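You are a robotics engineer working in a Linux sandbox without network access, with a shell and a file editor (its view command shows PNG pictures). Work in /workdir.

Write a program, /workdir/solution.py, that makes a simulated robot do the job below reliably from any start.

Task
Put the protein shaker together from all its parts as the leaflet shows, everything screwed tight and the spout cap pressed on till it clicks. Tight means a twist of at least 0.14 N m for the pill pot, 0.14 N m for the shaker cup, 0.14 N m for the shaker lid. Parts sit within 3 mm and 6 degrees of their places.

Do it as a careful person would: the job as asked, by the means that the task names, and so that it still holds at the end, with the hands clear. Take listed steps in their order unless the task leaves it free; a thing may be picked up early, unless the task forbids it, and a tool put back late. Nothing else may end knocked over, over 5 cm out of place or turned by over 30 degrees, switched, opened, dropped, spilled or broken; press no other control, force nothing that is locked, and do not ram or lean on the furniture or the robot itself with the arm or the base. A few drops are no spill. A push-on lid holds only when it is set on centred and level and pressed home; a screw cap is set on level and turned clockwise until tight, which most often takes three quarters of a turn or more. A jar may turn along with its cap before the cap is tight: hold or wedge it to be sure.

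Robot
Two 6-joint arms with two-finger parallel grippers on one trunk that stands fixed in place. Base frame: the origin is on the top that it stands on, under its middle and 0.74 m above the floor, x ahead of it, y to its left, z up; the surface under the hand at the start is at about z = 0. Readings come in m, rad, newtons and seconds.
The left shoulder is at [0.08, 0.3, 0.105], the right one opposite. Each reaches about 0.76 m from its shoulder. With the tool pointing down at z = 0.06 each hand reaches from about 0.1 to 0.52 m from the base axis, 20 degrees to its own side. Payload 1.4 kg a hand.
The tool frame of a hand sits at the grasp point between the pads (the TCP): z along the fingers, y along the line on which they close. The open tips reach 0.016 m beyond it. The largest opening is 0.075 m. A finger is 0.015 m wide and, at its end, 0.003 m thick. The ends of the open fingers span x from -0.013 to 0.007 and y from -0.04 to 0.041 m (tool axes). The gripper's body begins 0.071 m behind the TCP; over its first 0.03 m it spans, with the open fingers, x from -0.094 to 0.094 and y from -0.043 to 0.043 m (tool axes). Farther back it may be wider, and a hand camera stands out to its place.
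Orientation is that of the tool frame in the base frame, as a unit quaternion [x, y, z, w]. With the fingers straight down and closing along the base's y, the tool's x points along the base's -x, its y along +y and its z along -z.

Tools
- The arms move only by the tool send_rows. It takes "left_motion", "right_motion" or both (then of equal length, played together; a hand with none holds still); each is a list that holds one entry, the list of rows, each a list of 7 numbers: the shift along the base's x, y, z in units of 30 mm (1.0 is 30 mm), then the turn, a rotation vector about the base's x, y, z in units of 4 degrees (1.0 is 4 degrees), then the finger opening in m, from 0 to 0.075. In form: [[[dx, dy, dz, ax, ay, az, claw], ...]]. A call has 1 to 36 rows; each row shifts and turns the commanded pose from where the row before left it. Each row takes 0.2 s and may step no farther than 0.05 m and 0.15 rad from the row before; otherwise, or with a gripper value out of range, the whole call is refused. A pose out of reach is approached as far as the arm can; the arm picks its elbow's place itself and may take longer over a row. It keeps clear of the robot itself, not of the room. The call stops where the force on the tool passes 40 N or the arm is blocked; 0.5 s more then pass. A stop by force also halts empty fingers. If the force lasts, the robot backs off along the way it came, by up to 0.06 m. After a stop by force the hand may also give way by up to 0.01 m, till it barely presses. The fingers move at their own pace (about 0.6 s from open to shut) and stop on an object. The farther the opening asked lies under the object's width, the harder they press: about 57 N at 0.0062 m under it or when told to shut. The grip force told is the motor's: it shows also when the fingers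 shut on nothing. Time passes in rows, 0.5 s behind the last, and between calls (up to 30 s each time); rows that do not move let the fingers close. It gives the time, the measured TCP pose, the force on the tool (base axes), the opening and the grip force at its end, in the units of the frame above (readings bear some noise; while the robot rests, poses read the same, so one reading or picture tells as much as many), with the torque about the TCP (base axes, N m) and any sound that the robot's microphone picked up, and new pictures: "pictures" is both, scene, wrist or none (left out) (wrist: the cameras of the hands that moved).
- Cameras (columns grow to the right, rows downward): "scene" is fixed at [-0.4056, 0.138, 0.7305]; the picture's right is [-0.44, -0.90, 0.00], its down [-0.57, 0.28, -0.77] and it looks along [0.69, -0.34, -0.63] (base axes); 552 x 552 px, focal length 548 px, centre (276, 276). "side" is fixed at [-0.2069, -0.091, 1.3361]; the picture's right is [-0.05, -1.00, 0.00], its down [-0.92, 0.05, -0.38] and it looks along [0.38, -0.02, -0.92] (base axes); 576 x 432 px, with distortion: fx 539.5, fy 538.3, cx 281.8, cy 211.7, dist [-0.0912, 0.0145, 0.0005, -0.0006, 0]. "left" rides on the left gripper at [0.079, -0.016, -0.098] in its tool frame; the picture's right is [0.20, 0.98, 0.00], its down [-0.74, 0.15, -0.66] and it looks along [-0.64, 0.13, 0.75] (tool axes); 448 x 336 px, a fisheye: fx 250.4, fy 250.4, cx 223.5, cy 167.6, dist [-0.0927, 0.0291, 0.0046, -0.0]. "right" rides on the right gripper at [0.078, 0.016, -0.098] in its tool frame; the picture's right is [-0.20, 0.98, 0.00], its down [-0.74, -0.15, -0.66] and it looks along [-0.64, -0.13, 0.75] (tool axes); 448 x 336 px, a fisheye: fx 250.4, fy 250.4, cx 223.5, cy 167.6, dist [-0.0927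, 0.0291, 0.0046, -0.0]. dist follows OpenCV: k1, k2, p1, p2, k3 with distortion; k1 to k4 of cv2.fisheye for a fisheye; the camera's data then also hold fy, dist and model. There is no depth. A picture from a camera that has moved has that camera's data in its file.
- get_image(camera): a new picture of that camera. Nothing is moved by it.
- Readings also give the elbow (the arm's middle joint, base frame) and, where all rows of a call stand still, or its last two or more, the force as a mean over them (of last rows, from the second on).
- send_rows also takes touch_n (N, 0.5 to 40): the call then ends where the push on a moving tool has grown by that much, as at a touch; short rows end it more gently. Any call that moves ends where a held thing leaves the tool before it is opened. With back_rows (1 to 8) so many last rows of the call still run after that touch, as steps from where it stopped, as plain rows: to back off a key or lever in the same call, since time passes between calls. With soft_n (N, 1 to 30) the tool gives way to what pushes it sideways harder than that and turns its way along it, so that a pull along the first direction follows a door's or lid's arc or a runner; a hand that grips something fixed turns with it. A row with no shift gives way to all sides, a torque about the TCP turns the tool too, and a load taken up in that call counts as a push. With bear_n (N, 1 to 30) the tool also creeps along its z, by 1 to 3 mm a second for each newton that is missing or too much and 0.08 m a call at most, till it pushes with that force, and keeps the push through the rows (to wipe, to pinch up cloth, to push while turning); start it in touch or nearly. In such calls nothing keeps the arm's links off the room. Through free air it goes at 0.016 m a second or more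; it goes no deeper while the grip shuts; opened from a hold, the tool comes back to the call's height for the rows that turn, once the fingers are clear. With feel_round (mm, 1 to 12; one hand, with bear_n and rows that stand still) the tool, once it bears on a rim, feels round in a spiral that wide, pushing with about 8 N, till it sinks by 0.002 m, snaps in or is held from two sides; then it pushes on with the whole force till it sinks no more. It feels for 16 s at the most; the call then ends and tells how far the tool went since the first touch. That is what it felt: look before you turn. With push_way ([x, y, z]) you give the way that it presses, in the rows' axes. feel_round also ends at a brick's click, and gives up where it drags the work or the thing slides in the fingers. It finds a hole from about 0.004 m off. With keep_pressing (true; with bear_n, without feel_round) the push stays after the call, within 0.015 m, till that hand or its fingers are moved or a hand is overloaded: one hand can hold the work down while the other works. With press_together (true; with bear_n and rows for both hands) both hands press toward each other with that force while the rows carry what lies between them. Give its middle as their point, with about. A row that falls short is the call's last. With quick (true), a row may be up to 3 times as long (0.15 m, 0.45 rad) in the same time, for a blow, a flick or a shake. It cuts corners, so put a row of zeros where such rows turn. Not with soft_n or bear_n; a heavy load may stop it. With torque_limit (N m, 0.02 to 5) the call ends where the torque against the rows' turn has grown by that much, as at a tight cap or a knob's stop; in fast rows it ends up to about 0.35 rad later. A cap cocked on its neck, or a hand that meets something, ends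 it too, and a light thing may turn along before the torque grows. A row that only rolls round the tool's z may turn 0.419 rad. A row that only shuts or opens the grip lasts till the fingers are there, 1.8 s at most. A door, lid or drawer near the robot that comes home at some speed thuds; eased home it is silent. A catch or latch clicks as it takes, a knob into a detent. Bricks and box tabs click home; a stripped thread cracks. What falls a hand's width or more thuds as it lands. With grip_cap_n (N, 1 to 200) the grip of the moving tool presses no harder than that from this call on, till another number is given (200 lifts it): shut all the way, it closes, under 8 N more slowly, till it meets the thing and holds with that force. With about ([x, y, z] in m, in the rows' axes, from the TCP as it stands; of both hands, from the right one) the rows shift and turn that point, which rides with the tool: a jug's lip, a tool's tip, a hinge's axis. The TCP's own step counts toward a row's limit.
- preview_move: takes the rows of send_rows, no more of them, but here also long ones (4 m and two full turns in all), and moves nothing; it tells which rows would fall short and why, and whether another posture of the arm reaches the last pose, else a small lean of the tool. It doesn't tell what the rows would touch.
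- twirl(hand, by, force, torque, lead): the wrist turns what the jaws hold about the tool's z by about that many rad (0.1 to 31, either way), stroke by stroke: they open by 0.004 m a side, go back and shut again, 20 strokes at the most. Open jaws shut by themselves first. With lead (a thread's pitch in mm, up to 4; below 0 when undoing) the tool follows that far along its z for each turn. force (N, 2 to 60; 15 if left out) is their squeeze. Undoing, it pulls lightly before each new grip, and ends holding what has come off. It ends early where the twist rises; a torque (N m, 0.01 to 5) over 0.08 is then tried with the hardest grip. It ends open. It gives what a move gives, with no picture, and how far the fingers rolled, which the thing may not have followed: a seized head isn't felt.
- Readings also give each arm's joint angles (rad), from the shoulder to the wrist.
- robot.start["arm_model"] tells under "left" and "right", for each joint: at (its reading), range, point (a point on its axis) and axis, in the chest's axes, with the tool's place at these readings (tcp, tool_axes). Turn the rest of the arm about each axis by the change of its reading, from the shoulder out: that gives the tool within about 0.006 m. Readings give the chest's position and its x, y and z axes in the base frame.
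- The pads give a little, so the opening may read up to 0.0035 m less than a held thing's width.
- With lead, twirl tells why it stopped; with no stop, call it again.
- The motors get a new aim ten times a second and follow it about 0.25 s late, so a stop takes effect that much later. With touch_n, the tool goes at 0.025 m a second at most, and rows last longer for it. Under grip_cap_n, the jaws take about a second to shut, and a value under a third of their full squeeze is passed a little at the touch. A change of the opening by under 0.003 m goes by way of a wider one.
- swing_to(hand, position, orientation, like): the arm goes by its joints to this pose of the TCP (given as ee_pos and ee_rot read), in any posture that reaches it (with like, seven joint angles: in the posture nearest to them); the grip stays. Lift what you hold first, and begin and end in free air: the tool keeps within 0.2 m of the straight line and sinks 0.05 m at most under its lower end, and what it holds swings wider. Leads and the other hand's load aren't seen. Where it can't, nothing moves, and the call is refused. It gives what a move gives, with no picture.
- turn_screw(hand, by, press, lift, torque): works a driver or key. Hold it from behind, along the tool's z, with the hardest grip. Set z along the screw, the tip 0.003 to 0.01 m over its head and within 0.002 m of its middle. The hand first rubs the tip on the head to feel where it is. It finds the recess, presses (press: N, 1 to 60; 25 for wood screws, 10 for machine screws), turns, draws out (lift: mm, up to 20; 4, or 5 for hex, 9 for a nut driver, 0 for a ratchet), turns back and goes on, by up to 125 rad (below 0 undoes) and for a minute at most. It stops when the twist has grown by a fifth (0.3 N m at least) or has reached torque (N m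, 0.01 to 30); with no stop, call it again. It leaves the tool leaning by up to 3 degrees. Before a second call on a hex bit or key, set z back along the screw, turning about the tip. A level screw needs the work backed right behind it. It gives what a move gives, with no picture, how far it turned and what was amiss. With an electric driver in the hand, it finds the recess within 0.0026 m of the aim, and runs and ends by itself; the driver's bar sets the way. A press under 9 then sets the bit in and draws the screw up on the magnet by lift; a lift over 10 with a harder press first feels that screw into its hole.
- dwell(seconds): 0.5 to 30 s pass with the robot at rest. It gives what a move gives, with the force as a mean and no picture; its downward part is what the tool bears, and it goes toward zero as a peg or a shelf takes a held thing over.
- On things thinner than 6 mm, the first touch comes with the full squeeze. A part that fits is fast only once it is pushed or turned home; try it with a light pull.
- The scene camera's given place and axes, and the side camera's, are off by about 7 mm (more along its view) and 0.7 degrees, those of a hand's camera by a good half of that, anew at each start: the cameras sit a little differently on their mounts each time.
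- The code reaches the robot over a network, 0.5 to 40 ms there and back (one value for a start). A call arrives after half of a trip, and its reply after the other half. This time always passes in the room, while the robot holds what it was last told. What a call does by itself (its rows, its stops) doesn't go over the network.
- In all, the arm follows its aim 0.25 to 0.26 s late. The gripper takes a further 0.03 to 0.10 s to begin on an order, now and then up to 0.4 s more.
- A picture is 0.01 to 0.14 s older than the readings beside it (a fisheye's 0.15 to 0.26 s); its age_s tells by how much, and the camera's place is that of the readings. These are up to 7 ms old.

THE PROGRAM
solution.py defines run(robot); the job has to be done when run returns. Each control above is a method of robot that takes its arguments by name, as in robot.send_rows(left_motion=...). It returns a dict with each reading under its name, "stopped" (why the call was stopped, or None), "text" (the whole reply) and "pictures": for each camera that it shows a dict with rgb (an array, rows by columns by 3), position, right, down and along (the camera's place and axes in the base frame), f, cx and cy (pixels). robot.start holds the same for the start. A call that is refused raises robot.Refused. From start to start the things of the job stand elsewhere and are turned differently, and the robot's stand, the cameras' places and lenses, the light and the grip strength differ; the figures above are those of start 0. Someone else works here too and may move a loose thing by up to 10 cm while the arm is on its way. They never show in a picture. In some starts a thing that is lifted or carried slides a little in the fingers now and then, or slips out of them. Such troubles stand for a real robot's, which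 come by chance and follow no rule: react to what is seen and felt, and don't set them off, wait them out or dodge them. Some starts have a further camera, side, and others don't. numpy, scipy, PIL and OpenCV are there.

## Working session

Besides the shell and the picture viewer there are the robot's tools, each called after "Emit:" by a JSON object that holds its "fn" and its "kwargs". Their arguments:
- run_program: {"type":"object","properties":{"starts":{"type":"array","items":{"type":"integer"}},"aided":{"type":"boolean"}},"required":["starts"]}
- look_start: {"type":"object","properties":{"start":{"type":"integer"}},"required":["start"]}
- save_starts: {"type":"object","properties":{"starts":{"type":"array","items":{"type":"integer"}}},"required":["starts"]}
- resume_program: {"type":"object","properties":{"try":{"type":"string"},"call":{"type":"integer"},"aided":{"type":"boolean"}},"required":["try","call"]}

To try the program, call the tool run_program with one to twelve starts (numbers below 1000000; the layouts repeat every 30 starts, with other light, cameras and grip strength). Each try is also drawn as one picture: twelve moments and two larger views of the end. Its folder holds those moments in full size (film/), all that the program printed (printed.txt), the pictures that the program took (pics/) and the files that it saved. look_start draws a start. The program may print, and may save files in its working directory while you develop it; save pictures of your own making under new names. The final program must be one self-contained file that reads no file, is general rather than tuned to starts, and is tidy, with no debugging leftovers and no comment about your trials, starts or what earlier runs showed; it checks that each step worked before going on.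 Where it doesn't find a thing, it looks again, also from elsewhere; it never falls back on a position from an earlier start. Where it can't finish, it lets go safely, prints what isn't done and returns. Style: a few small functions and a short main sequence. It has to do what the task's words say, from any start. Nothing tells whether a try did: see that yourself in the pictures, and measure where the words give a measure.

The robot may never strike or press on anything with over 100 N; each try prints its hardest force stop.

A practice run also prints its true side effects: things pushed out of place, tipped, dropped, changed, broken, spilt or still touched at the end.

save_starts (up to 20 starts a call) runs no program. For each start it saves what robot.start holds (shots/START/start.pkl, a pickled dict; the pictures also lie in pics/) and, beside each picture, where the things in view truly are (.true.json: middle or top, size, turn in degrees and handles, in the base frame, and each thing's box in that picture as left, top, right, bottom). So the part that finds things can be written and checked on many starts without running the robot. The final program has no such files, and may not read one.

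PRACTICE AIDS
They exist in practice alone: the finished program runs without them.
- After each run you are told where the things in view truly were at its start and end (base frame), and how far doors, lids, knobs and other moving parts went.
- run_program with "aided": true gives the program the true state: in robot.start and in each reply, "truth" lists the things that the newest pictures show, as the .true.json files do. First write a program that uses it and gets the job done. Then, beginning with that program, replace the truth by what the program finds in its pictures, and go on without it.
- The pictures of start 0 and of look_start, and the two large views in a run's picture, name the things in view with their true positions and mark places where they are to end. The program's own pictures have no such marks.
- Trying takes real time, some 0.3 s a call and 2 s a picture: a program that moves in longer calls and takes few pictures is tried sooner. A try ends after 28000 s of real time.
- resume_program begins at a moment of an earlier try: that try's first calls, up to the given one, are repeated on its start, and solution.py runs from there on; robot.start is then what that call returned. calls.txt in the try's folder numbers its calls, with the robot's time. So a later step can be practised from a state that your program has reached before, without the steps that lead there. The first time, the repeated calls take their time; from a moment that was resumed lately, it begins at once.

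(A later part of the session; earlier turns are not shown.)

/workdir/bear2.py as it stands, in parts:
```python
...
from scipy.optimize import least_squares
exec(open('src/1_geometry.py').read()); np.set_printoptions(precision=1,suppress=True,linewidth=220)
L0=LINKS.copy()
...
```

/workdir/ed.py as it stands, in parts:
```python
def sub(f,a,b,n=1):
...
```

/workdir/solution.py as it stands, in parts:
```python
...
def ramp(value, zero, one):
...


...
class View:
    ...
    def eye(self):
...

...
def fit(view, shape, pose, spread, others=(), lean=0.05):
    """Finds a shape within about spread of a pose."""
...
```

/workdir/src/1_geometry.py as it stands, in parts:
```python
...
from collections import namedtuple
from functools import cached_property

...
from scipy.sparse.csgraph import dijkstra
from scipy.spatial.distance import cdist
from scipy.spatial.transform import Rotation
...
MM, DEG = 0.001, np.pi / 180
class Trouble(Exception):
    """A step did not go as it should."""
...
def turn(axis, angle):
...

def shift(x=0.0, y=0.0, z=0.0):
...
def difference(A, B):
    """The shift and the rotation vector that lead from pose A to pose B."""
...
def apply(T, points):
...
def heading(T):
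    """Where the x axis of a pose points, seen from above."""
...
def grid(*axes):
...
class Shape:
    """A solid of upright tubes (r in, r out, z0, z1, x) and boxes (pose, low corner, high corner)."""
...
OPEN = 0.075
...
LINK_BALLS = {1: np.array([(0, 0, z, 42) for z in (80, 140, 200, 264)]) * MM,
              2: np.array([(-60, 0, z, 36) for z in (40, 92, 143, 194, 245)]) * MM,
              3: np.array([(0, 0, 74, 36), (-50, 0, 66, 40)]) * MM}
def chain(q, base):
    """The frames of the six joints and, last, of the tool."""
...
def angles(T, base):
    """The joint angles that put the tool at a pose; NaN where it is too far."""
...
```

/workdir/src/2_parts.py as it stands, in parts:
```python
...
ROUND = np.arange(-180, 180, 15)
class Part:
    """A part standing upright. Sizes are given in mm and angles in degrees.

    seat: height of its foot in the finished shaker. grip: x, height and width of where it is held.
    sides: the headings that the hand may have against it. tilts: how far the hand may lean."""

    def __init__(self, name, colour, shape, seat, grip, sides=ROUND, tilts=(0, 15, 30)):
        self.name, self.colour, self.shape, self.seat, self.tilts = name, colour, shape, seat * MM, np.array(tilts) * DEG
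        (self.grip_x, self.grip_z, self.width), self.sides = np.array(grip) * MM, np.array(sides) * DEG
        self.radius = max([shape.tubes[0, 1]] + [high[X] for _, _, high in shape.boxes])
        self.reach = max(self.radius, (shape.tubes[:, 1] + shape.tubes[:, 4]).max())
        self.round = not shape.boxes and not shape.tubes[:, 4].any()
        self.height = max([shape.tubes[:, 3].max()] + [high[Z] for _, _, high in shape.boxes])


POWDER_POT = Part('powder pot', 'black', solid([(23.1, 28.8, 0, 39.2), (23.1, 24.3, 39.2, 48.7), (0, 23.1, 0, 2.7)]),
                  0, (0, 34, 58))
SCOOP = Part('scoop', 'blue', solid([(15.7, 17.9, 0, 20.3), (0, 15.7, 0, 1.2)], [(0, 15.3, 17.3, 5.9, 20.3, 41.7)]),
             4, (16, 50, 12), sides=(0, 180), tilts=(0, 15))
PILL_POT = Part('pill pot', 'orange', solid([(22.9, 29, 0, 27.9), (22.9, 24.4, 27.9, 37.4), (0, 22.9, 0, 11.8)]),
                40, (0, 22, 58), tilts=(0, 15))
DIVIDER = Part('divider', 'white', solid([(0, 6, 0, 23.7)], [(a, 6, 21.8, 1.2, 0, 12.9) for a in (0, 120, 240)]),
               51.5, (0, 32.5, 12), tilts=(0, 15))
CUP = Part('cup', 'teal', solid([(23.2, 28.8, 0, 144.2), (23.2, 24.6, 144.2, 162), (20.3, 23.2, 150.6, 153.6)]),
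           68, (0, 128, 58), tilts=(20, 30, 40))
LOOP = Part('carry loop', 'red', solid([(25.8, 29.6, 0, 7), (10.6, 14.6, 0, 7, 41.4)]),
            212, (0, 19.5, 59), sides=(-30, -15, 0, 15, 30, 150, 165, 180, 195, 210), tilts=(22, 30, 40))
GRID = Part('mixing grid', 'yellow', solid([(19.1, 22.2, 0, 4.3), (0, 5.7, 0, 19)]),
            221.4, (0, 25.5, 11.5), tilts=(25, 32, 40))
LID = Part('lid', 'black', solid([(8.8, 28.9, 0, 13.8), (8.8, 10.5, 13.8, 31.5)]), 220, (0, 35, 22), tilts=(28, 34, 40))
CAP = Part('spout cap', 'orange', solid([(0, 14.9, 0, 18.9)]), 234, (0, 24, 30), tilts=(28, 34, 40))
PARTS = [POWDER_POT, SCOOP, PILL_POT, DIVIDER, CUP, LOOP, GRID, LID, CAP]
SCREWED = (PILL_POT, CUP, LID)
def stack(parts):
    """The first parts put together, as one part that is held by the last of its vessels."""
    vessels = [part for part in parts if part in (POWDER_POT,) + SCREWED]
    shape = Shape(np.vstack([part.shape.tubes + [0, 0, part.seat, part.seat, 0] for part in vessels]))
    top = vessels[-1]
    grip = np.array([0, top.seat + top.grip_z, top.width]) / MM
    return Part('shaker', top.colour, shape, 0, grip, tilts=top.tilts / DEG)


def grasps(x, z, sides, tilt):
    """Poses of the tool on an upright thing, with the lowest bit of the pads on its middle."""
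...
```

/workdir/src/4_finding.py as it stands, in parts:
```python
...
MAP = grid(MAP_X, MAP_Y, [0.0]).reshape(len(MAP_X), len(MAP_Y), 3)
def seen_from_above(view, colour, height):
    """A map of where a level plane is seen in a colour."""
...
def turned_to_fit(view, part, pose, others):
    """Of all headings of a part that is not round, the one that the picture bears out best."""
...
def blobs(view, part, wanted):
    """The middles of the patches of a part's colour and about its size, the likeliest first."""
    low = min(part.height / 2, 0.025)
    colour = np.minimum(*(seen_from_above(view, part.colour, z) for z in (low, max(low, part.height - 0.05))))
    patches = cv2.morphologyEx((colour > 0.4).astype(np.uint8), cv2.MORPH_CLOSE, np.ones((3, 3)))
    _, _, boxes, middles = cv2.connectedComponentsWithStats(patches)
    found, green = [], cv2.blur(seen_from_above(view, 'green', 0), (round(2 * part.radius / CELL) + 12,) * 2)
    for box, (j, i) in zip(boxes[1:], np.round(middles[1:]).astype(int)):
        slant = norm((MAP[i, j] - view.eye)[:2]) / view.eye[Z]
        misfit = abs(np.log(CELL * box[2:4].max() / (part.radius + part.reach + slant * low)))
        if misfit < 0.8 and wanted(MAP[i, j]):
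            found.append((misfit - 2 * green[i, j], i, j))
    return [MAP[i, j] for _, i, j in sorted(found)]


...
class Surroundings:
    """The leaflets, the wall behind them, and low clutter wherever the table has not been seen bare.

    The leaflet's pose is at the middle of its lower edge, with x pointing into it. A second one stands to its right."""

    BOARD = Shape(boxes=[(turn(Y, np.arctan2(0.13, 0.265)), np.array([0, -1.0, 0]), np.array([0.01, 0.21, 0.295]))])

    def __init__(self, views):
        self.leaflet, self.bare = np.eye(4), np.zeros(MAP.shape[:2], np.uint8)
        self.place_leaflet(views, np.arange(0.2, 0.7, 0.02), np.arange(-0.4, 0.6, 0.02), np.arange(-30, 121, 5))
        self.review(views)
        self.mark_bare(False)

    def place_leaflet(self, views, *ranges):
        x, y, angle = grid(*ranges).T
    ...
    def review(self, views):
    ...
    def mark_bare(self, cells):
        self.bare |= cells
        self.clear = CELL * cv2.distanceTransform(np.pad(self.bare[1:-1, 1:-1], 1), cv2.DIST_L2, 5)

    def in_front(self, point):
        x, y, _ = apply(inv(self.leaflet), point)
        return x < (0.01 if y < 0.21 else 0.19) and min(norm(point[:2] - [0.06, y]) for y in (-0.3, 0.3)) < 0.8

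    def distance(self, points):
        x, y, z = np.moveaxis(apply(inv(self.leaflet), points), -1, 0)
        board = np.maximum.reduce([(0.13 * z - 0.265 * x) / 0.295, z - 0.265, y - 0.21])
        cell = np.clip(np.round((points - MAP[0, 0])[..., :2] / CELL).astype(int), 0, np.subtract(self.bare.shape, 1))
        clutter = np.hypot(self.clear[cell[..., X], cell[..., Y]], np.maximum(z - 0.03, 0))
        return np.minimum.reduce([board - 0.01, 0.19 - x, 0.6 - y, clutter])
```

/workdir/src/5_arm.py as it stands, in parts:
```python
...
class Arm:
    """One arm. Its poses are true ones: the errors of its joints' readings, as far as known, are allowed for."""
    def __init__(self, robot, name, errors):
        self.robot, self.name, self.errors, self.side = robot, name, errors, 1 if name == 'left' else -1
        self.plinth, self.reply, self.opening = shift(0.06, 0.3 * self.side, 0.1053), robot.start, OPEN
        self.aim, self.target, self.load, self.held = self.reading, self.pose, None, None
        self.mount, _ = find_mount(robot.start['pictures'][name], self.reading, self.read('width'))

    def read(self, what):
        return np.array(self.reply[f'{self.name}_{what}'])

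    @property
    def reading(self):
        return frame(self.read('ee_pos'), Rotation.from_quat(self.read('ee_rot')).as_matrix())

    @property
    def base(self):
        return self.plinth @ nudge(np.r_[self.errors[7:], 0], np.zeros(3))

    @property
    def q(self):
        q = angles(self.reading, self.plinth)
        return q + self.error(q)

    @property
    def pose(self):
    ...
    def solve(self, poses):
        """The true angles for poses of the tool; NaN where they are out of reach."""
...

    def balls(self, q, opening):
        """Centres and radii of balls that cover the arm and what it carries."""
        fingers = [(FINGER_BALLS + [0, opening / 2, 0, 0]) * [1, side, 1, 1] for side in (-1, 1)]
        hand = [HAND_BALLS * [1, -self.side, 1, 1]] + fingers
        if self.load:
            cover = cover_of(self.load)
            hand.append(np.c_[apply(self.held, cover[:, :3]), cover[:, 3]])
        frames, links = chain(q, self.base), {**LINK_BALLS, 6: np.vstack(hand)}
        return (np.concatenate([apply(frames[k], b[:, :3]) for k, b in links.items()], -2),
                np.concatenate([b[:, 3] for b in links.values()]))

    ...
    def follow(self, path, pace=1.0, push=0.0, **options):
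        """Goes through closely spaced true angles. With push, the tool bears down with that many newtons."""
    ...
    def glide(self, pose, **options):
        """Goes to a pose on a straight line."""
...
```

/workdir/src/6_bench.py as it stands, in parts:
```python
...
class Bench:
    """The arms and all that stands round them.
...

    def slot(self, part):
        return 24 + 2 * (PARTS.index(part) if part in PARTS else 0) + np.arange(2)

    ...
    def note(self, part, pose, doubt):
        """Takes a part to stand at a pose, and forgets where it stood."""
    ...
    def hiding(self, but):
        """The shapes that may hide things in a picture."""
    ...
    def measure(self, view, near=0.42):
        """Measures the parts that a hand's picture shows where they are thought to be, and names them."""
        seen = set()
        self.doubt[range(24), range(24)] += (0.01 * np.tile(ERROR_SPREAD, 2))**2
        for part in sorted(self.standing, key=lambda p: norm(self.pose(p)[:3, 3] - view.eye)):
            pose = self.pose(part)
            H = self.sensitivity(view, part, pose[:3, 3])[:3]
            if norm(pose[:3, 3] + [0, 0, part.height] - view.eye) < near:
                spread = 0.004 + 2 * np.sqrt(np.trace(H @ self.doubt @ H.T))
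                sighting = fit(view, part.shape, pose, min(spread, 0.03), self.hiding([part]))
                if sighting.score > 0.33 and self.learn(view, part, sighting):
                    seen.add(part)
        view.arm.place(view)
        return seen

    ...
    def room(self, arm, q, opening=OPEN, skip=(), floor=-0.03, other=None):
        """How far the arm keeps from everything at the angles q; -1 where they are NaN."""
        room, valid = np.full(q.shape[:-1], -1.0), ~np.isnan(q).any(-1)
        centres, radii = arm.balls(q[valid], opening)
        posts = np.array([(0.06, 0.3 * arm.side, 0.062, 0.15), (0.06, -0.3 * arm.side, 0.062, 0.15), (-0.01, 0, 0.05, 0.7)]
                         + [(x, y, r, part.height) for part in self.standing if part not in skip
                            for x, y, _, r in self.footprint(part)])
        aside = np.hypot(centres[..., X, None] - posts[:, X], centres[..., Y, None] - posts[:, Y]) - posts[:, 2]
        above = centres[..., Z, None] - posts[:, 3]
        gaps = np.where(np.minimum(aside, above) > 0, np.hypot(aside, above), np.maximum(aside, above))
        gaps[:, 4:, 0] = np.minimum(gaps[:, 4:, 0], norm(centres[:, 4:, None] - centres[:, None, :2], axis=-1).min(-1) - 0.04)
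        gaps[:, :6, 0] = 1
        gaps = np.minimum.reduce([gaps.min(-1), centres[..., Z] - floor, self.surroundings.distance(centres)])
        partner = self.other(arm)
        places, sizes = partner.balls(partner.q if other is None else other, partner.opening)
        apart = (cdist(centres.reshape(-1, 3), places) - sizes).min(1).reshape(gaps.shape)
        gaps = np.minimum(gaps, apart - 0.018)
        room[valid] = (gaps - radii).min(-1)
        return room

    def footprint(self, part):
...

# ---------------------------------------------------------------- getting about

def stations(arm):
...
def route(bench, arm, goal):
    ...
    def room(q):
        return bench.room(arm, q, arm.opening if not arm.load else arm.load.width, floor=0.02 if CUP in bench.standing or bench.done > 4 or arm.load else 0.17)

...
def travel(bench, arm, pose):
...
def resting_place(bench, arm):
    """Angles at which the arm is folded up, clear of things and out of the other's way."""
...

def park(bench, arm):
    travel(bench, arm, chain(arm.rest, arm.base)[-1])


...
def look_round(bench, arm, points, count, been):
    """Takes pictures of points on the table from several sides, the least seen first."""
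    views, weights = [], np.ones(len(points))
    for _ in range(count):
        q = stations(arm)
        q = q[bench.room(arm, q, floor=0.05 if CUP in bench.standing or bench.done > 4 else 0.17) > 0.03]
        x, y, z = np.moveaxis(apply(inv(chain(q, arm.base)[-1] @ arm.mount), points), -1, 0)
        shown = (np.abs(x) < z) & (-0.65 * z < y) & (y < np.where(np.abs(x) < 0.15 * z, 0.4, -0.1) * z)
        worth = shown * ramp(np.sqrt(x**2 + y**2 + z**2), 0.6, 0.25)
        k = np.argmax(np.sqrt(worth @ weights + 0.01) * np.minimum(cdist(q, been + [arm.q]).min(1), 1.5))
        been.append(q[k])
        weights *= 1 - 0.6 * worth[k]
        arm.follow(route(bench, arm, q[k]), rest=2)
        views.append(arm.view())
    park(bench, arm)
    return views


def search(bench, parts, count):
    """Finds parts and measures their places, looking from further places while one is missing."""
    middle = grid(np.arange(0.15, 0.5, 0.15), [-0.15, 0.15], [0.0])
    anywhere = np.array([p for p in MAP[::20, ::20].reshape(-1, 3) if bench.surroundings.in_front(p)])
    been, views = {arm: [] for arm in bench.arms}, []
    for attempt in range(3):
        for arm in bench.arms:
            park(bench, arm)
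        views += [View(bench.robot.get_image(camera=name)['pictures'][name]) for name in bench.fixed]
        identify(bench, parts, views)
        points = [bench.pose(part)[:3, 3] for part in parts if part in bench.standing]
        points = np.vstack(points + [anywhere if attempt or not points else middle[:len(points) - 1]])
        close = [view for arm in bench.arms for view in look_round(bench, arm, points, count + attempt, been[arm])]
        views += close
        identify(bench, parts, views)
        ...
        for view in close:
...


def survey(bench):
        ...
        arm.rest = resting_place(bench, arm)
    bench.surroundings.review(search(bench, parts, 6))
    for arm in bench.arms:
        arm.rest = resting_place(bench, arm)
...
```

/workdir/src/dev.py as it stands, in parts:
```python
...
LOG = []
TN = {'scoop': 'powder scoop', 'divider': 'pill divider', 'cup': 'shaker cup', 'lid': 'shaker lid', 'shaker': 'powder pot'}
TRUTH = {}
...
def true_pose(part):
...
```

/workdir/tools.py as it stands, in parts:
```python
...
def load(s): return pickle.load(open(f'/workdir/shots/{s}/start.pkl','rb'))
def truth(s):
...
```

View /workdir/v/a.png

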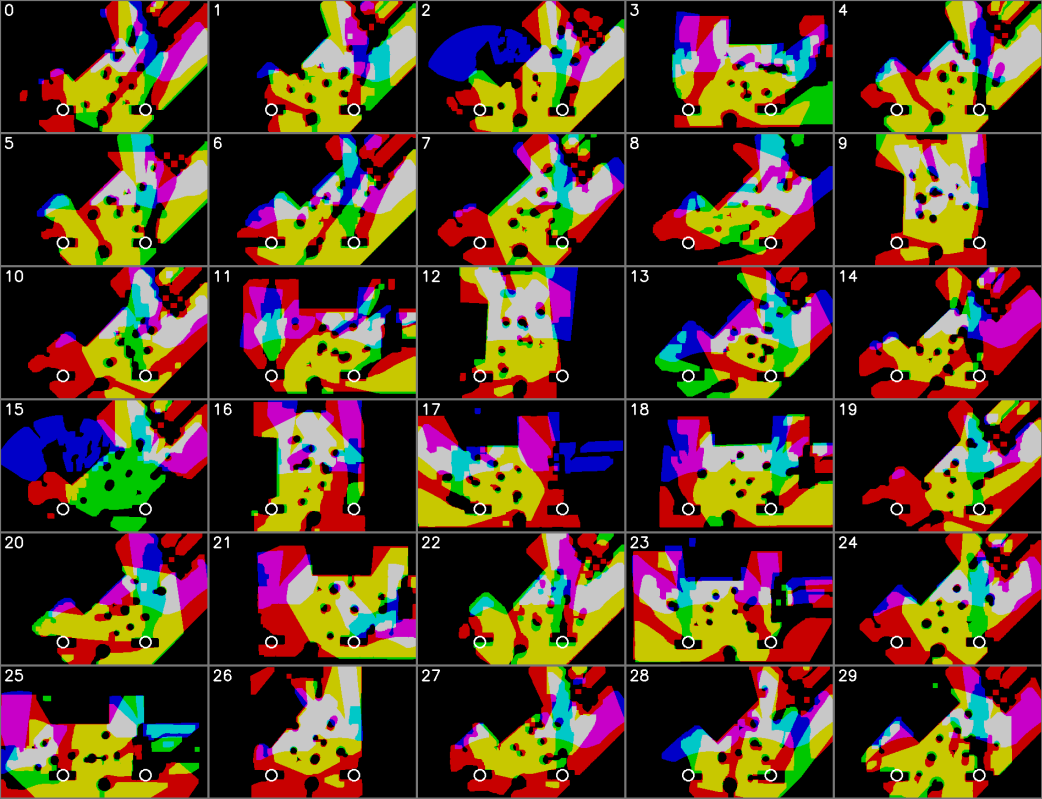

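```bash
cd /workdir && python3 - <<'E'
from ed import sub
sub('1_geometry.py','from scipy.spatial.distance','from scipy.spatial import ConvexHull\nfrom scipy.spatial.distance')
sub('1_geometry.py','''2: np.array([(-60, 0, z, 36) for z in (40, 92, 143, 194, 245)]) * MM,''','''2: np.array([(-45, 0, 0, 55)] + [(-60, 0, z, 36) for z in (50, 98, 147, 196, 245)]) * MM,''')
sub('4_finding.py','''    """The leaflets, the wall behind them, and low clutter wherever the table has not been seen bare.
''','''    """The leaflets, walls round the table but at its front, and low clutter wherever it has not been seen bare.
''')
sub('4_finding.py','''        self.review(views)
        self.mark_bare(False)
''','''        self.review(views)
        self.table = np.any([seen_from_above(view, 'green', 0) > 0.5 for view in views if not view.fisheye], 0)
        self.mark_bare(False)
''')
sub('4_finding.py','''cv2.DIST_L2, 5)
''','''cv2.DIST_L2, 5)
        table = cv2.morphologyEx(self.table | self.bare, cv2.MORPH_OPEN, np.ones((15, 15))) > 0
        free = np.vstack([MAP[table][:, :2], grid([-0.2, 0.1], [-0.42, 0.42])])
        self.walls = ConvexHull(np.vstack([free, free - 0.3 * self.leaflet[:2, X]])).equations
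''')
sub('4_finding.py','''        return np.minimum.reduce([board - 0.01, 0.19 - x, 0.6 - y, clutter])''','''        walls = -(points[..., :2] @ self.walls[:, :2].T + self.walls[:, 2]).max(-1)
        return np.minimum.reduce([board - 0.01, 0.19 - x, walls - 0.03, points[..., X] + 0.2, clutter])''')
sub('4_finding.py','''    low = min(part.height / 2, 0.025)
    colour = np.minimum(*(seen_from_above(view, part.colour, z) for z in (low, max(low, part.height - 0.05))))''','''    low = min((part.height - part.coloured) / 2, 0.025)
    levels = part.coloured + low, max(part.coloured + low, part.height - 0.05)
    colour = np.minimum(*(seen_from_above(view, part.colour, z) for z in levels))''')
sub('2_parts.py','''    sides: the headings that the hand may have against it. tilts: how far the hand may lean."""

    def __init__(self, name, colour, shape, seat, grip, sides=ROUND, tilts=(0, 15, 30)):
        self.name, self.colour, self.shape, self.seat, self.tilts = name, colour, shape, seat * MM, np.array(tilts) * DEG
        (self.grip_x, self.grip_z, self.width), self.sides = np.array(grip) * MM, np.array(sides) * DEG
''','''    sides: the headings that the hand may have against it. tilts: how far the hand may lean.
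    coloured: the height from which it has its colour."""

    def __init__(self, name, colour, shape, seat, grip, sides=ROUND, tilts=(0, 15, 30), coloured=0):
        self.name, self.colour, self.shape, self.seat, self.coloured = name, colour, shape, seat * MM, coloured * MM
        self.grip_x, self.grip_z, self.width = np.array(grip) * MM
        self.sides, self.tilts = np.array(sides) * DEG, np.array(tilts) * DEG
''')
sub('2_parts.py','''    """The first parts put together, as one part that is held by the last of its vessels."""
    vessels = [part for part in parts if part in (POWDER_POT,) + SCREWED]
    shape = Shape(np.vstack([part.shape.tubes + [0, 0, part.seat, part.seat, 0] for part in vessels]))
    top = vessels[-1]
    grip = np.array([0, top.seat + top.grip_z, top.width]) / MM
    return Part('shaker', top.colour, shape, 0, grip, tilts=top.tilts / DEG)
''','''    """The first parts put together, as one round part that is held by the last of its vessels."""
    tubes = np.vstack([part.shape.tubes + [0, 0, part.seat, part.seat, 0] for part in parts if part is not SCOOP])
    top = [part for part in parts if part in (POWDER_POT, PILL_POT, CUP)][-1]
    grip = np.array([0, top.seat + top.grip_z, top.width]) / MM
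    return Part('shaker', top.colour, Shape(tubes[tubes[:, 4] == 0]), 0, grip, tilts=top.tilts / DEG, coloured=top.seat / MM)
''')
sub('5_arm.py','''    def balls(self, q, opening):
        """Centres and radii of balls that cover the arm and what it carries."""''','''    def balls(self, q, opening, skip=()):
        """Centres and radii of balls that cover the arm and what it carries."""''')
sub('5_arm.py','        if self.load:\n','        if self.load and self.load not in skip:\n')
sub('5_arm.py','''        self.aim, self.target, self.load, self.held = self.reading, self.pose, None, None''','''        self.aim, self.target, self.rest, self.load, self.held = self.reading, self.pose, self.q, None, None''')
sub('6_bench.py','arm.balls(q[valid], opening)','arm.balls(q[valid], opening, skip)')
sub('6_bench.py','''partner.opening)
        apart = (cdist(centres.reshape(-1, 3), places) - sizes).min(1).reshape(gaps.shape)
        gaps = np.minimum(gaps, apart - 0.018)
''','''partner.opening, skip)
        apart = (cdist(centres.reshape(-1, 3), places) - sizes - shyness(sizes)).min(1).reshape(gaps.shape)
        gaps = np.minimum(gaps, apart - shyness(radii))
''')
sub('6_bench.py','''        gaps[:, :6, 0] = 1''','''        gaps[:, :7, 0] = 1''')
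sub('6_bench.py','''# ---------------------------------------------------------------- getting about
''','''def shyness(radii):
    """How much further the robot wants balls of its two arms apart; the fingers may come close."""
    return 0.009 * ramp(radii, 0.013, 0.02)


# ---------------------------------------------------------------- getting about
''')
sub('6_bench.py','''    def slot(self, part):''','''    @property
    def floor(self):
        """The height that the arms keep above: that of the cup as long as it is not known where it stands."""
        known = CUP in [*self.standing, *PARTS[:self.done], *(arm.load for arm in self.arms)]
        return 0.02 if known else 0.17

    def slot(self, part):''')
sub('6_bench.py','''floor=0.02 if CUP in bench.standing or bench.done > 4 or arm.load else 0.17)''','''floor=bench.floor)''')
sub('6_bench.py','''floor=0.05 if CUP in bench.standing or bench.done > 4 else 0.17)''','''floor=bench.floor)''')
sub('6_bench.py','''                sighting = fit(view, part.shape, pose, min(spread, 0.03), self.hiding([part]))''','''                pose = turned_to_fit(view, part, pose, self.hiding([part])) if part.shape.boxes else pose
                sighting = fit(view, part.shape, pose, min(spread, 0.03), self.hiding([part]))''')
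sub('6_bench.py','''def park(bench, arm):
    travel(bench, arm, chain(arm.rest, arm.base)[-1])''','''def park(bench, arm):
    arm.rest = resting_place(bench, arm)
    travel(bench, arm, chain(arm.rest, arm.base)[-1])''')
sub('6_bench.py','''    for arm in bench.arms:
        arm.rest = resting_place(bench, arm)
    bench.surroundings.review(search(bench, parts, 6))
    for arm in bench.arms:
        arm.rest = resting_place(bench, arm)
        park(bench, arm)
''','''    bench.surroundings.review(search(bench, parts, 6))
''')
E
cat > src/7_task.py <<'E'

# ---------------------------------------------------------------- choosing how to do a step

Plan = namedtuple('Plan', 'room arm tilt side')
Hold = namedtuple('Hold', 'room pose')
ENOUGH, AMPLE, HOVER = 0.004, 0.02, 0.025

# Where the other hand holds the shaker while a part is screwed on: heights on it in mm, each with the hand's lean.
HOLDS = {CUP: [(54, 65)], LID: [(82, 65), (100, 75)]}
HOLDS_ALOFT = [(15, 80), (15, 90)]


def rise(part):
    """How far above its grip the open hand is clear of a part."""
    return max(part.height - part.grip_z + 0.035, 0.045)


def gape(part):
    return min(part.width + 0.018, OPEN)


def bearing_of(arm, pose):
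    return np.arctan2(*(pose - arm.base)[[Y, X], 3])


def roomiest(arm, poses, rooms):
    """Which of some poses of the hand has room and points the most nearly away from the shoulder."""
    swing = np.abs(np.angle(np.exp(1j * (heading(poses) - bearing_of(arm, poses[0])))))
    return np.argmax(np.minimum(rooms, AMPLE) - 0.003 * swing)


def room_from_above(bench, arm, poses, part, skip, height=0.0):
    """The room that the hand has at poses of a grip on a part, and on its way down to them."""
    q = arm.solve(np.stack([poses, shift(z=max(rise(part), height) + 0.005) @ poses]))
    return bench.room(arm, q, gape(part), skip, other=bench.other(arm).rest).min(0)


def best_pick(bench, arm, part, tilt):
    poses = bench.pose(part) @ grasps(part.grip_x, part.grip_z, part.sides, tilt)
    rooms = room_from_above(bench, arm, poses, part, [part])
    k = roomiest(arm, poses, rooms)
    return Plan(rooms[k], arm, tilt, part.sides[k])


def seat_of(bench, part):
    return bench.pose(bench.shaker)[:3, 3] + [0, 0, part.seat]


def seat_rooms(bench, arm, part, tilt):
    """Poses of the hand as it holds a part on the shaker, and the room at each; to screw it, over a short stroke."""
    poses = shift(*seat_of(bench, part)) @ grasps(part.grip_x, part.grip_z, 0, tilt)
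    poses = shift(*seat_of(bench, part)) @ turn(Z, ROUND * DEG) @ shift(*-seat_of(bench, part)) @ poses
    rooms = room_from_above(bench, arm, poses, part, [part, bench.shaker], bench.shaker.height + HOVER - part.seat)
    return poses, np.min([np.roll(rooms, k) for k in range(-2, 3)], 0) if part in SCREWED else rooms


def drawn_back(pose):
    return shift(-0.06 * np.cos(heading(pose)), -0.06 * np.sin(heading(pose)), 0.015) @ pose


def best_hold(bench, arm, foot, ways, skip):
    """How a hand had best hold the shaker from the side, with the shaker's foot at a point."""
    sides = bearing_of(arm, shift(*foot)) + np.arange(-50, 51, 10) * DEG
    poses = np.concatenate([shift(*foot) @ grasps(0, z * MM, sides, tilt * DEG) for z, tilt in ways])
    q = arm.solve(np.stack([poses, drawn_back(poses)]))
    rooms = bench.room(arm, q, skip=skip, floor=-0.01, other=bench.other(arm).rest).min(0)
    k = roomiest(arm, poses, rooms)
    return Hold(rooms[k], poses[k])


def plan(bench, part):
    """The arm and the grip that leave the most room for bringing a part to the shaker, and the room without fetching."""
    plans, at_shaker, foot = [Plan(-1, None, 0, 0)], -1, bench.pose(bench.shaker)[:3, 3]
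    for arm in bench.arms:
        holding = best_hold(bench, bench.other(arm), foot, HOLDS[part], [part, bench.shaker]).room if part in HOLDS else 1
        for tilt in part.tilts if holding > 0 else ():
            seating = min(seat_rooms(bench, arm, part, tilt)[1].max(), holding)
            if seating > 0:
                pick = best_pick(bench, arm, part, tilt)
                plans.append(pick._replace(room=min(seating, pick.room, AMPLE) - 0.008 * (tilt - part.tilts[0])))
                at_shaker = max(at_shaker, seating)
    return max(plans, key=lambda p: p.room), at_shaker


@contextmanager
def supposing(bench):
    """Whatever is noted in this block is forgotten at its end."""
    kept = bench.shaker, dict(bench.standing), bench.state.copy(), bench.doubt.copy()
    try:
        yield
    finally:
        bench.shaker, bench.standing, bench.state[:], bench.doubt = kept


def site_worth(bench):
    """How well the steps that are left could be done with the shaker where it is; below 0 if one could not."""
    worth = 0.2
    for k in range(bench.done, len(PARTS)):
        best, at_shaker = plan(bench, PARTS[k])
        if at_shaker < ENOUGH:
            return -1
        worth += max(best.room, -0.02)
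        del bench.standing[PARTS[k]], bench.standing[bench.shaker]
        bench.shaker = stack(PARTS[:k + 1])
        bench.standing[bench.shaker] = 0.0
    return worth


def free_spots(bench, part):
    """Places on the bare table with room for a part and the fingers round it."""
    spots = grid(np.arange(0.12, 0.5, 0.03), np.arange(-0.36, 0.37, 0.03), [0.0])
    clear = bench.surroundings.distance(spots + [0, 0, 0.02])
    for other in set(bench.standing) - {part}:
        posts = bench.footprint(other)
        clear = np.minimum(clear, (cdist(spots[:, :2], posts[:, :2]) - posts[:, 3]).min(1))
    return spots[clear > part.reach + 0.025]


def best_spot(bench, arm, part, grip, worth):
    """The worth of the best place for a part that an arm holds with a grip, and the part's pose there."""
    places = shift(*free_spots(bench, part).T)[:, None] @ turn(Z, ROUND * DEG)
    options = [(-1, None)]
    for poses, rooms in zip(places, room_from_above(bench, arm, places @ grip, part, [part])):
        k = roomiest(arm, poses @ grip, rooms)
        if rooms[k] > ENOUGH:
            with supposing(bench):
                bench.note(part, poses[k], 0.01)
                options.append((worth(bench) + 0.1 * min(rooms[k] - AMPLE, 0), poses[k]))
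    return max(options, key=lambda option: option[0])


def best_stroke(bench, arm, foot, hold=None):
    """The worth of the best stroke in which a hand can turn its load about a point, and its first and last heading."""
    helper = bench.other(arm)
    sides = bearing_of(arm, shift(*foot)) + np.arange(120, -121, -5) * DEG
    q = arm.solve(shift(z=np.array([0, 0.004]))[:, None] @ carry(arm, foot, sides))
    rooms = bench.room(arm, q, gape(arm.load), [bench.shaker, arm.load], other=helper.solve(hold.pose) if hold else None)
    rooms = np.minimum(rooms.min(0), 0.015)
    return max((0.001 * (b - a) + 2 * rooms[a:b + 1].min() - 1e-5 * abs(a + b - 48), sides[a], sides[b])
               for a in range(45) for b in range(a + 4, min(a + 31, 49)))


# ---------------------------------------------------------------- handling

def carry(arm, foot, side):
    """The pose of the tool, with a given heading, that has the load upright with its foot at a point."""
    return shift(*np.transpose(foot)) @ turn(Z, side - heading(inv(arm.held))) @ inv(arm.held)


def sight(bench, view, part, pose, spread, others=()):
    seen = fit(view, part.shape, pose, spread, bench.hiding([part]) + list(others), lean=0.025)
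    if seen.score < 0.3:
        raise Trouble(f'the {part.name} is not seen where it should be')
    return seen.pose


def sight_load(bench, arm):
    """Measures how the load sits in the hand, and gives the picture."""
    view = arm.view()
    arm.held = inv(arm.pose) @ sight(bench, view, arm.load, arm.pose @ arm.held, 0.006)
    return view


def off_seat(bench, view, part, pose):
    """How far a picture shows a part, at about a pose, to be from its seat on the shaker."""
    shaker = sight(bench, view, bench.shaker, bench.pose(bench.shaker), 0.008, [(part.shape, pose)])
    with supposing(bench):
        bench.note(bench.shaker, shaker @ shift(z=part.seat), 0)
        pose = sight(bench, view, part, pose, 0.006)
    return pose[:3, 3] - apply(shaker, np.array([0, 0, part.seat]))


def reach_for(bench, part, choice):
    """Brings the open hand over a part and looks. Tells whether the part is as it was thought to be."""
    arm, before = choice.arm, bench.pose(part)
    park(bench, bench.other(arm))
    arm.opening = gape(part)
    travel(bench, arm, shift(z=rise(part)) @ before @ grasps(part.grip_x, part.grip_z, choice.side, choice.tilt))
    if part not in bench.measure(arm.view(), near=0.25):
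        search(bench, [part], 2)
        return False
    change = difference(before, bench.pose(part))
    return norm(change[:3]) < 0.012 and (abs(change[5]) < 10 * DEG or part is DIVIDER)


def close_on(arm, part, force=200):
    arm.grip(0, force)
    if not -0.005 < arm.read('width') - part.width < 0.0025:
        raise Trouble(f'the fingers missed the {part.name}')


def pick(bench, part, choice):
    """Grips the part that the hand is over, and lifts it."""
    arm, pose = choice.arm, bench.pose(part)
    side = heading(arm.pose) - heading(pose) if len(part.sides) == len(ROUND) else choice.side
    grip = pose @ grasps(part.grip_x, part.grip_z, side, choice.tilt)
    arm.glide(shift(z=rise(part) - 0.012) @ grip, rest=0)
    arm.glide(grip, pace=0.4)
    close_on(arm, part)
    arm.load, arm.held = part, inv(arm.pose) @ pose
    del bench.standing[part]
    arm.glide(shift(z=rise(part)) @ grip, pace=0.4)
    sight_load(bench, arm)


def let_go(arm, gap=0.014):
    part, arm.load = arm.load, None
    arm.grip(part.width + gap)
    arm.glide(shift(z=rise(part)) @ arm.target, pace=0.4)


def set_down(bench, arm, place):
    part, foot, side = arm.load, place[:3, 3], heading(place @ inv(arm.held))
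    travel(bench, arm, carry(arm, foot + [0, 0, rise(part)], side))
    sight_load(bench, arm)
    arm.glide(carry(arm, foot + [0, 0, 0.007], side), pace=0.4, rest=0)
    arm.glide(carry(arm, foot - [0, 0, 0.001], side), pace=0.1)
    bench.note(part, arm.pose @ arm.held, 0.003)
    let_go(arm)
    bench.measure(arm.view(), near=0.25)


def relocate(bench, part, worth):
    """Moves a part, with whichever arm can, to the spot that is worth the most. Tells whether there is one."""
    choices = [best_pick(bench, arm, part, tilt * DEG) for arm in bench.arms for tilt in (0, 15, 30, 45)]
    for choice in sorted(choices, key=lambda c: 0.01 * c.tilt - min(c.room, AMPLE)):
        if choice.room > 0:
            value, place = best_spot(bench, choice.arm, part, grasps(part.grip_x, part.grip_z, choice.side, choice.tilt), worth)
            if value > ENOUGH:
                if reach_for(bench, part, choice):
                    pick(bench, part, choice)
                    set_down(bench, choice.arm, place)
                return True
    return False


def fetch(bench, part):
    """Picks a part up with an arm that can bring it to the shaker, after moving things if there is none."""
    for _ in range(8):
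        choice, at_shaker = plan(bench, part)
        if choice.room > ENOUGH / 2:
            if reach_for(bench, part, choice):
                pick(bench, part, choice)
                return choice
        elif at_shaker > ENOUGH or not relocate(bench, bench.shaker, site_worth):
            near = sorted(bench.standing, key=lambda other: norm((bench.pose(other) - bench.pose(part))[:3, 3]) - other.height)
            if not any(relocate(bench, other, lambda b: plan(b, part)[0].room) for other in [part] + near[:3]):
                break
    raise Trouble(f'no way to bring the {part.name} to the shaker')


def take_hold(bench, arm, pose, where, others):
    """Grips the shaker from the side, going by a close look at it."""
    arm.opening = OPEN
    travel(bench, arm, drawn_back(pose))
    seen, point = sight(bench, arm.view(), bench.shaker, where, 0.012, others), np.array([0, 0, (pose - where)[Z, 3]])
    pose = shift(*(apply(seen, point) - apply(where, point))) @ pose
    arm.glide(drawn_back(pose), rest=0)
    arm.glide(pose, pace=0.3)
    close_on(arm, bench.shaker, HOLDING)


def give_up_hold(arm):
    arm.grip(OPEN)
    arm.glide(drawn_back(arm.target), pace=0.4)


# ---------------------------------------------------------------- the steps

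PITCH, THREAD = 0.003, 0.0045
HOLDING, TIGHT = 20, 0.3


def line_up(bench, arm, eye, side):
    """Brings the load just over the shaker's rim and in line with it. Gives the seat as this arm has to aim at it."""
    part = arm.load
    seat, rim = seat_of(bench, part), bench.shaker.height - part.seat
    for height in (0.02, 0.008, 0.004, 0.004, 0.004):
        arm.glide(carry(arm, seat + [0, 0, rim + height], side), pace=0.3)
        view = sight_load(bench, arm)
        off = off_seat(bench, view if eye is arm else eye.view(), part, arm.pose @ arm.held)
        seat = (arm.target @ arm.held)[:3, 3] - off
        trace('line', arm, part, off - [0, 0, rim + height])
        if height < 0.005 and norm(off[:2]) < 0.0008:
            break
    return seat


def lower(bench, arm, eye, side, height):
    """Lines the load up and lowers it to a height over its seat; again if it is seen to stay on the rim."""
    for _ in range(3):
        seat = line_up(bench, arm, eye, side)
        arm.glide(carry(arm, seat + [0, 0, height - 0.001], side), pace=0.1)
        off = off_seat(bench, eye.view(), arm.load, arm.pose @ arm.held)
        trace('lowered', arm, arm.load, off - [0, 0, height])
        if off[Z] < height + 0.002:
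            return seat
    raise Trouble(f'the {arm.load.name} does not go on')


def built(bench):
    """Counts the next part as one with the shaker."""
    before, bench.done = bench.shaker, bench.done + 1
    bench.shaker = stack(PARTS[:bench.done])
    bench.standing[bench.shaker] = bench.standing.pop(before)


def hover(bench, arm, side):
    travel(bench, arm, carry(arm, seat_of(bench, bench.shaker) + [0, 0, bench.shaker.height + HOVER], side))


def bring(bench, part):
    """Fetches a part and holds it over the shaker. Gives the arm and its hand's heading."""
    choice = fetch(bench, part)
    poses, rooms = seat_rooms(bench, choice.arm, part, choice.tilt)
    side = heading(poses[roomiest(choice.arm, poses, rooms)])
    hover(bench, choice.arm, side)
    return choice.arm, side


def check_seated(bench, arm, part, pose):
    off = off_seat(bench, arm.view(), part, pose)
    trace('seated', arm, part, off)
    if norm(off) > 0.003:
        raise Trouble(f'the {part.name} is not in its seat')


def insert(bench, part):
    """Lays a loose part in or on the shaker. The scoop is let go where the fingers would meet the rim."""
    arm, side = bring(bench, part)
    lower(bench, arm, arm, side, 0.014 if part is SCOOP else 0.0005)
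    pose = shift(*seat_of(bench, part)) @ turn(Z, heading(arm.pose @ arm.held))
    let_go(arm, 0.008)
    check_seated(bench, arm, part, pose)
    built(bench)


def press_on(bench, part):
    arm, side = bring(bench, part)
    seat = lower(bench, arm, arm, side, 0.004)
    for push in (8, 16, 24, 32):
        arm.glide(carry(arm, seat, side), pace=0.1, push=push)
        trace('pushed', arm, part, off_seat(bench, arm.view(), part, arm.pose @ arm.held))
        if 'click' in arm.reply['text']:
            break
    arm.glide(arm.target)
    let_go(arm)
    check_seated(bench, arm, part, shift(*seat_of(bench, part)))
    built(bench)


def swivel(arm, foot, start, end, sink=0.0, **options):
    """Turns the load about the upright through its foot, and sinks meanwhile."""
    share = np.linspace(0, 1, 30)
    poses = carry(arm, foot - np.outer(share, [0, 0, sink]), start + share * (end - start))
    arm.follow(angles(poses, arm.base), **options)


def wind(arm, ratchet, foot, stroke, most, depth, push):
    """Turns the load clockwise in strokes, down its thread, till it is tight or has gone round by most.

    The hand named as ratchet lets go on the way back. Tells whether the twist rose."""
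    start, force = stroke[0], 200 if ratchet is arm else HOLDING
    while True:
        end = max(stroke[1], start - most)
        sink = min(PITCH * (start - end) / (2 * np.pi), depth)
        try:
            swivel(arm, foot, start, end, sink, push=push, pace=0.5, torque_limit=TIGHT)
        except Trouble as e:
            print('STOP', e, 'left', np.degrees(most), np.degrees(start - heading(arm.pose)))
            trace('stop', arm, arm.load, np.zeros(3))
            return True
        trace('stroke', arm, arm.load, np.zeros(3))
        most, depth, foot = most - (start - end), depth - sink, foot - [0, 0, sink]
        arm.glide(arm.target, rest=0)
        if most < 0.05:
            return False
        ratchet.grip(gape(arm.load))
        swivel(arm, foot, end, start)
        close_on(ratchet, arm.load, force)


def screw_on(bench, part):
    """Screws a part on while the other hand holds the shaker."""
    arm = fetch(bench, part).arm
    helper, where = bench.other(arm), bench.pose(bench.shaker)
    hold = best_hold(bench, helper, where[:3, 3], HOLDS[part], [part, bench.shaker])
    _, *stroke = best_stroke(bench, arm, seat_of(bench, part), hold)
    print('stroke', _, np.degrees(stroke), 'hold', hold.room, np.degrees(heading(hold.pose)))
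    hover(bench, arm, stroke[0])
    take_hold(bench, helper, hold.pose, where, [(part.shape, arm.pose @ arm.held)])
    seat = lower(bench, arm, helper if part is CUP else arm, stroke[0], THREAD)
    if not wind(arm, arm, seat + [0, 0, THREAD], stroke, 800 * DEG, THREAD, 5):
        raise Trouble(f'the {part.name} does not get tight')
    let_go(arm)
    check_seated(bench, helper if part is CUP else arm, part, shift(*seat_of(bench, part)))
    give_up_hold(helper)
    built(bench)


def screw_on_aloft(bench, part):
    """Runs a part down on the shaker where it stands, and tightens it aloft, where there is room for both hands."""
    arm = fetch(bench, part).arm
    helper = bench.other(arm)
    _, *stroke = best_stroke(bench, arm, seat_of(bench, part))
    hover(bench, arm, stroke[0])
    seat = lower(bench, arm, arm, stroke[0], THREAD)
    wind(arm, arm, seat + [0, 0, THREAD], stroke, 480 * DEG, THREAD, 12)
    built(bench)
    del bench.standing[bench.shaker]
    arm.load, arm.held = bench.shaker, arm.held @ shift(z=-part.seat)
    arm.glide(shift(z=0.05) @ arm.target, pace=0.3)
    sight_load(bench, arm)
    feet = grid(np.arange(0.18, 0.45, 0.03), np.arange(-0.15, 0.16, 0.03), [0.08, 0.095, 0.11])
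    holds = [(foot, best_hold(bench, helper, foot, HOLDS_ALOFT, [bench.shaker])) for foot in feet]
    ways = [(best_stroke(bench, arm, foot, hold), foot, hold) for foot, hold in holds if hold.room > ENOUGH]
    (_, *stroke), foot, hold = max(ways, key=lambda way: way[0][0] + min(way[2].room, AMPLE))
    print('aloft', _, np.degrees(stroke), foot * 1e3, 'hold', hold.room, np.degrees(heading(hold.pose)), hold.pose[2, 2])
    travel(bench, arm, carry(arm, foot, stroke[0]))
    take_hold(bench, helper, hold.pose, shift(*foot), [])
    if not wind(arm, helper, foot, stroke, 540 * DEG, 0, 0):
        raise Trouble(f'the {part.name} does not get tight')
    give_up_hold(helper)
    park(bench, helper)
    value, place = best_spot(bench, arm, bench.shaker, inv(arm.held), site_worth)
    print('site', value, place[:2, 3] * 1e3)
    set_down(bench, arm, place)


STEPS = [(insert, SCOOP), (screw_on_aloft, PILL_POT), (insert, DIVIDER), (screw_on, CUP), (insert, LOOP), (insert, GRID),
         (screw_on, LID), (press_on, CAP)]


def run(robot):
    bench = Bench(robot)
    survey(bench)
    for step, part in STEPS:
        print('==', part.name)
        step(bench, part)
    for arm in bench.arms:
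        park(bench, arm)
E
python3 - <<'E'
from ed import sub
sub('1_geometry.py','from functools','from contextlib import contextmanager\nfrom functools')
open('/workdir/src/dev.py','a').write('''def trace(tag, arm, part, off):
    r = arm.reply; d = difference(arm.aim, arm.reading); s = ''
    if TRUTH and r.get('truth') and TN.get(part.name, part.name) in [t['name'] for t in r['truth']]:
        part = PILL_POT if part.name == 'shaker' else part
        below = {SCOOP: POWDER_POT, PILL_POT: POWDER_POT, DIVIDER: PILL_POT, CUP: PILL_POT, CAP: LID}.get(part, CUP)
        a, b = (TRUTH[TN.get(p.name, p.name)] for p in (part, below))
        s = f"true {((true_pose(part) - true_pose(below))[:3, 3] - [0, 0, part.seat - below.seat]) * 1e3} tilt {a['tilt']} {b['tilt']} yaw {a['yaw']} {b['yaw']}"
    print(f'   #{len(LOG)-1} {arm.name[0]} {tag}', off * 1e3, 'lag', d[:3] * 1e3, 'Fz', arm.read('force')[2], 'Tz', arm.read('ft_torque')[2], 'w', arm.read('width'), s)
''')
E
./build.sh src/dev.py
cat > fake.py <<'E'
# kinematic dry run without pictures: python3 fake.py starts...
import sys, time; from tools import *
REPLAY=True
exec(open('solution.py').read())
class Fake:
    Refused=ValueError
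    def __init__(s,k):
        s.start=load(k); s.start['truth']=list(truth(k).values()); s.r=dict(s.start); s.r['text']=''; s.r['stopped']=None; s.r['truth']=None; s.n=0
    def send_rows(s,**kw):
        r=dict(s.r)
        for h in ('left','right'):
            for row in kw.get(h+'_motion',[[]])[0]:
                assert np.linalg.norm(row[:3])*.03<.05 and np.linalg.norm(row[3:6])*np.radians(4)<.15,row
                r[h+'_ee_pos']=np.array(r[h+'_ee_pos'])+np.array(row[:3])*.03
                r[h+'_ee_rot']=(Rotation.from_rotvec(np.radians(4)*np.array(row[3:6]))*Rotation.from_quat(r[h+'_ee_rot'])).as_quat()
        s.r=r; return r
def survey(b):
    global B; B=b
    for p in [b.shaker]+PARTS[1:]: b.note(p,true_pose(p),0.003)
    S=b.surroundings; bare=np.ones(MAP.shape[:2],bool)
    x,y,_=np.moveaxis(apply(inv(S.leaflet),MAP.reshape(-1,3)).reshape(MAP.shape),-1,0)
    bare=(x<0)&(cv2.morphologyEx(S.table.astype(np.uint8),cv2.MORPH_CLOSE,np.ones((41,41)))>0)
    mine=[TN.get(p.name,p.name) for p in PARTS]
    for n,t in TRUTH.items():
        if n not in mine and 'leaflet' not in n: bare&=norm(MAP[...,:2]-t['centre'][:2],axis=-1)>min(max(t['size'][:2])/2,0.05)
    S.mark_bare(bare)
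    for a in b.arms: park(b,a)
Bench.measure=lambda s,v,near=0:list(s.standing)
_view=Arm.view
Arm.view=lambda s,fresh=True:None if fresh else _view(s,False)
sight=lambda bench,view,part,pose,spread,others=():pose
off_seat=lambda bench,view,part,pose:pose[:3,3]-seat_of(bench,part)
close_on=lambda arm,part,force=0:arm.grip(0)
trace=lambda *a:None
_wind=wind
def wind(arm,r,foot,stroke,most,*a): _wind(arm,r,foot,stroke,min(most,2),*a); return True
_rel=relocate
def relocate(b,p,w):
    r=_rel(b,p,w); print('relocate',p.name,r,end='; '); return r
_pick=pick
def pick(b,p,c): print(f'{p.name} {c.arm.name[0]}{c.tilt/DEG:.0f} {c.room*1e3:.0f}',end='; '); _pick(b,p,c)
_p=print
def print(*a,**k):
    if a and a[0]!='==': _p(*[round(x,3) if isinstance(x,float) else x for x in a],**{'end':'; ',**k})
for k in sys.argv[1:]: TRUTH.clear(); LOG.clear(); _p('\nstart',k,end=': '); run(Fake(int(k)))
E
python3 fake.py 4
```

```text
start 4: scoop r15 18; pill pot r0 20; aloft 0.014 [-45.9 -70.9] [ 330. -150.   95.] hold 0.029 -59.036 -0.174; site 0.239 [240.   0.]; divider l0 20; cup r30 7; stroke 0.029 [124.   9.] hold 0.009 -39.045; Traceback (most recent call last):
  File "<string>", line 1402, in run
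  File "<string>", line 1369, in run
  File "<string>", line 1320, in screw_on
  File "<string>", line 1239, in hover
  File "<string>", line 840, in travel
Trouble: the right arm cannot reach
; calls 82 cpu 8; 
```

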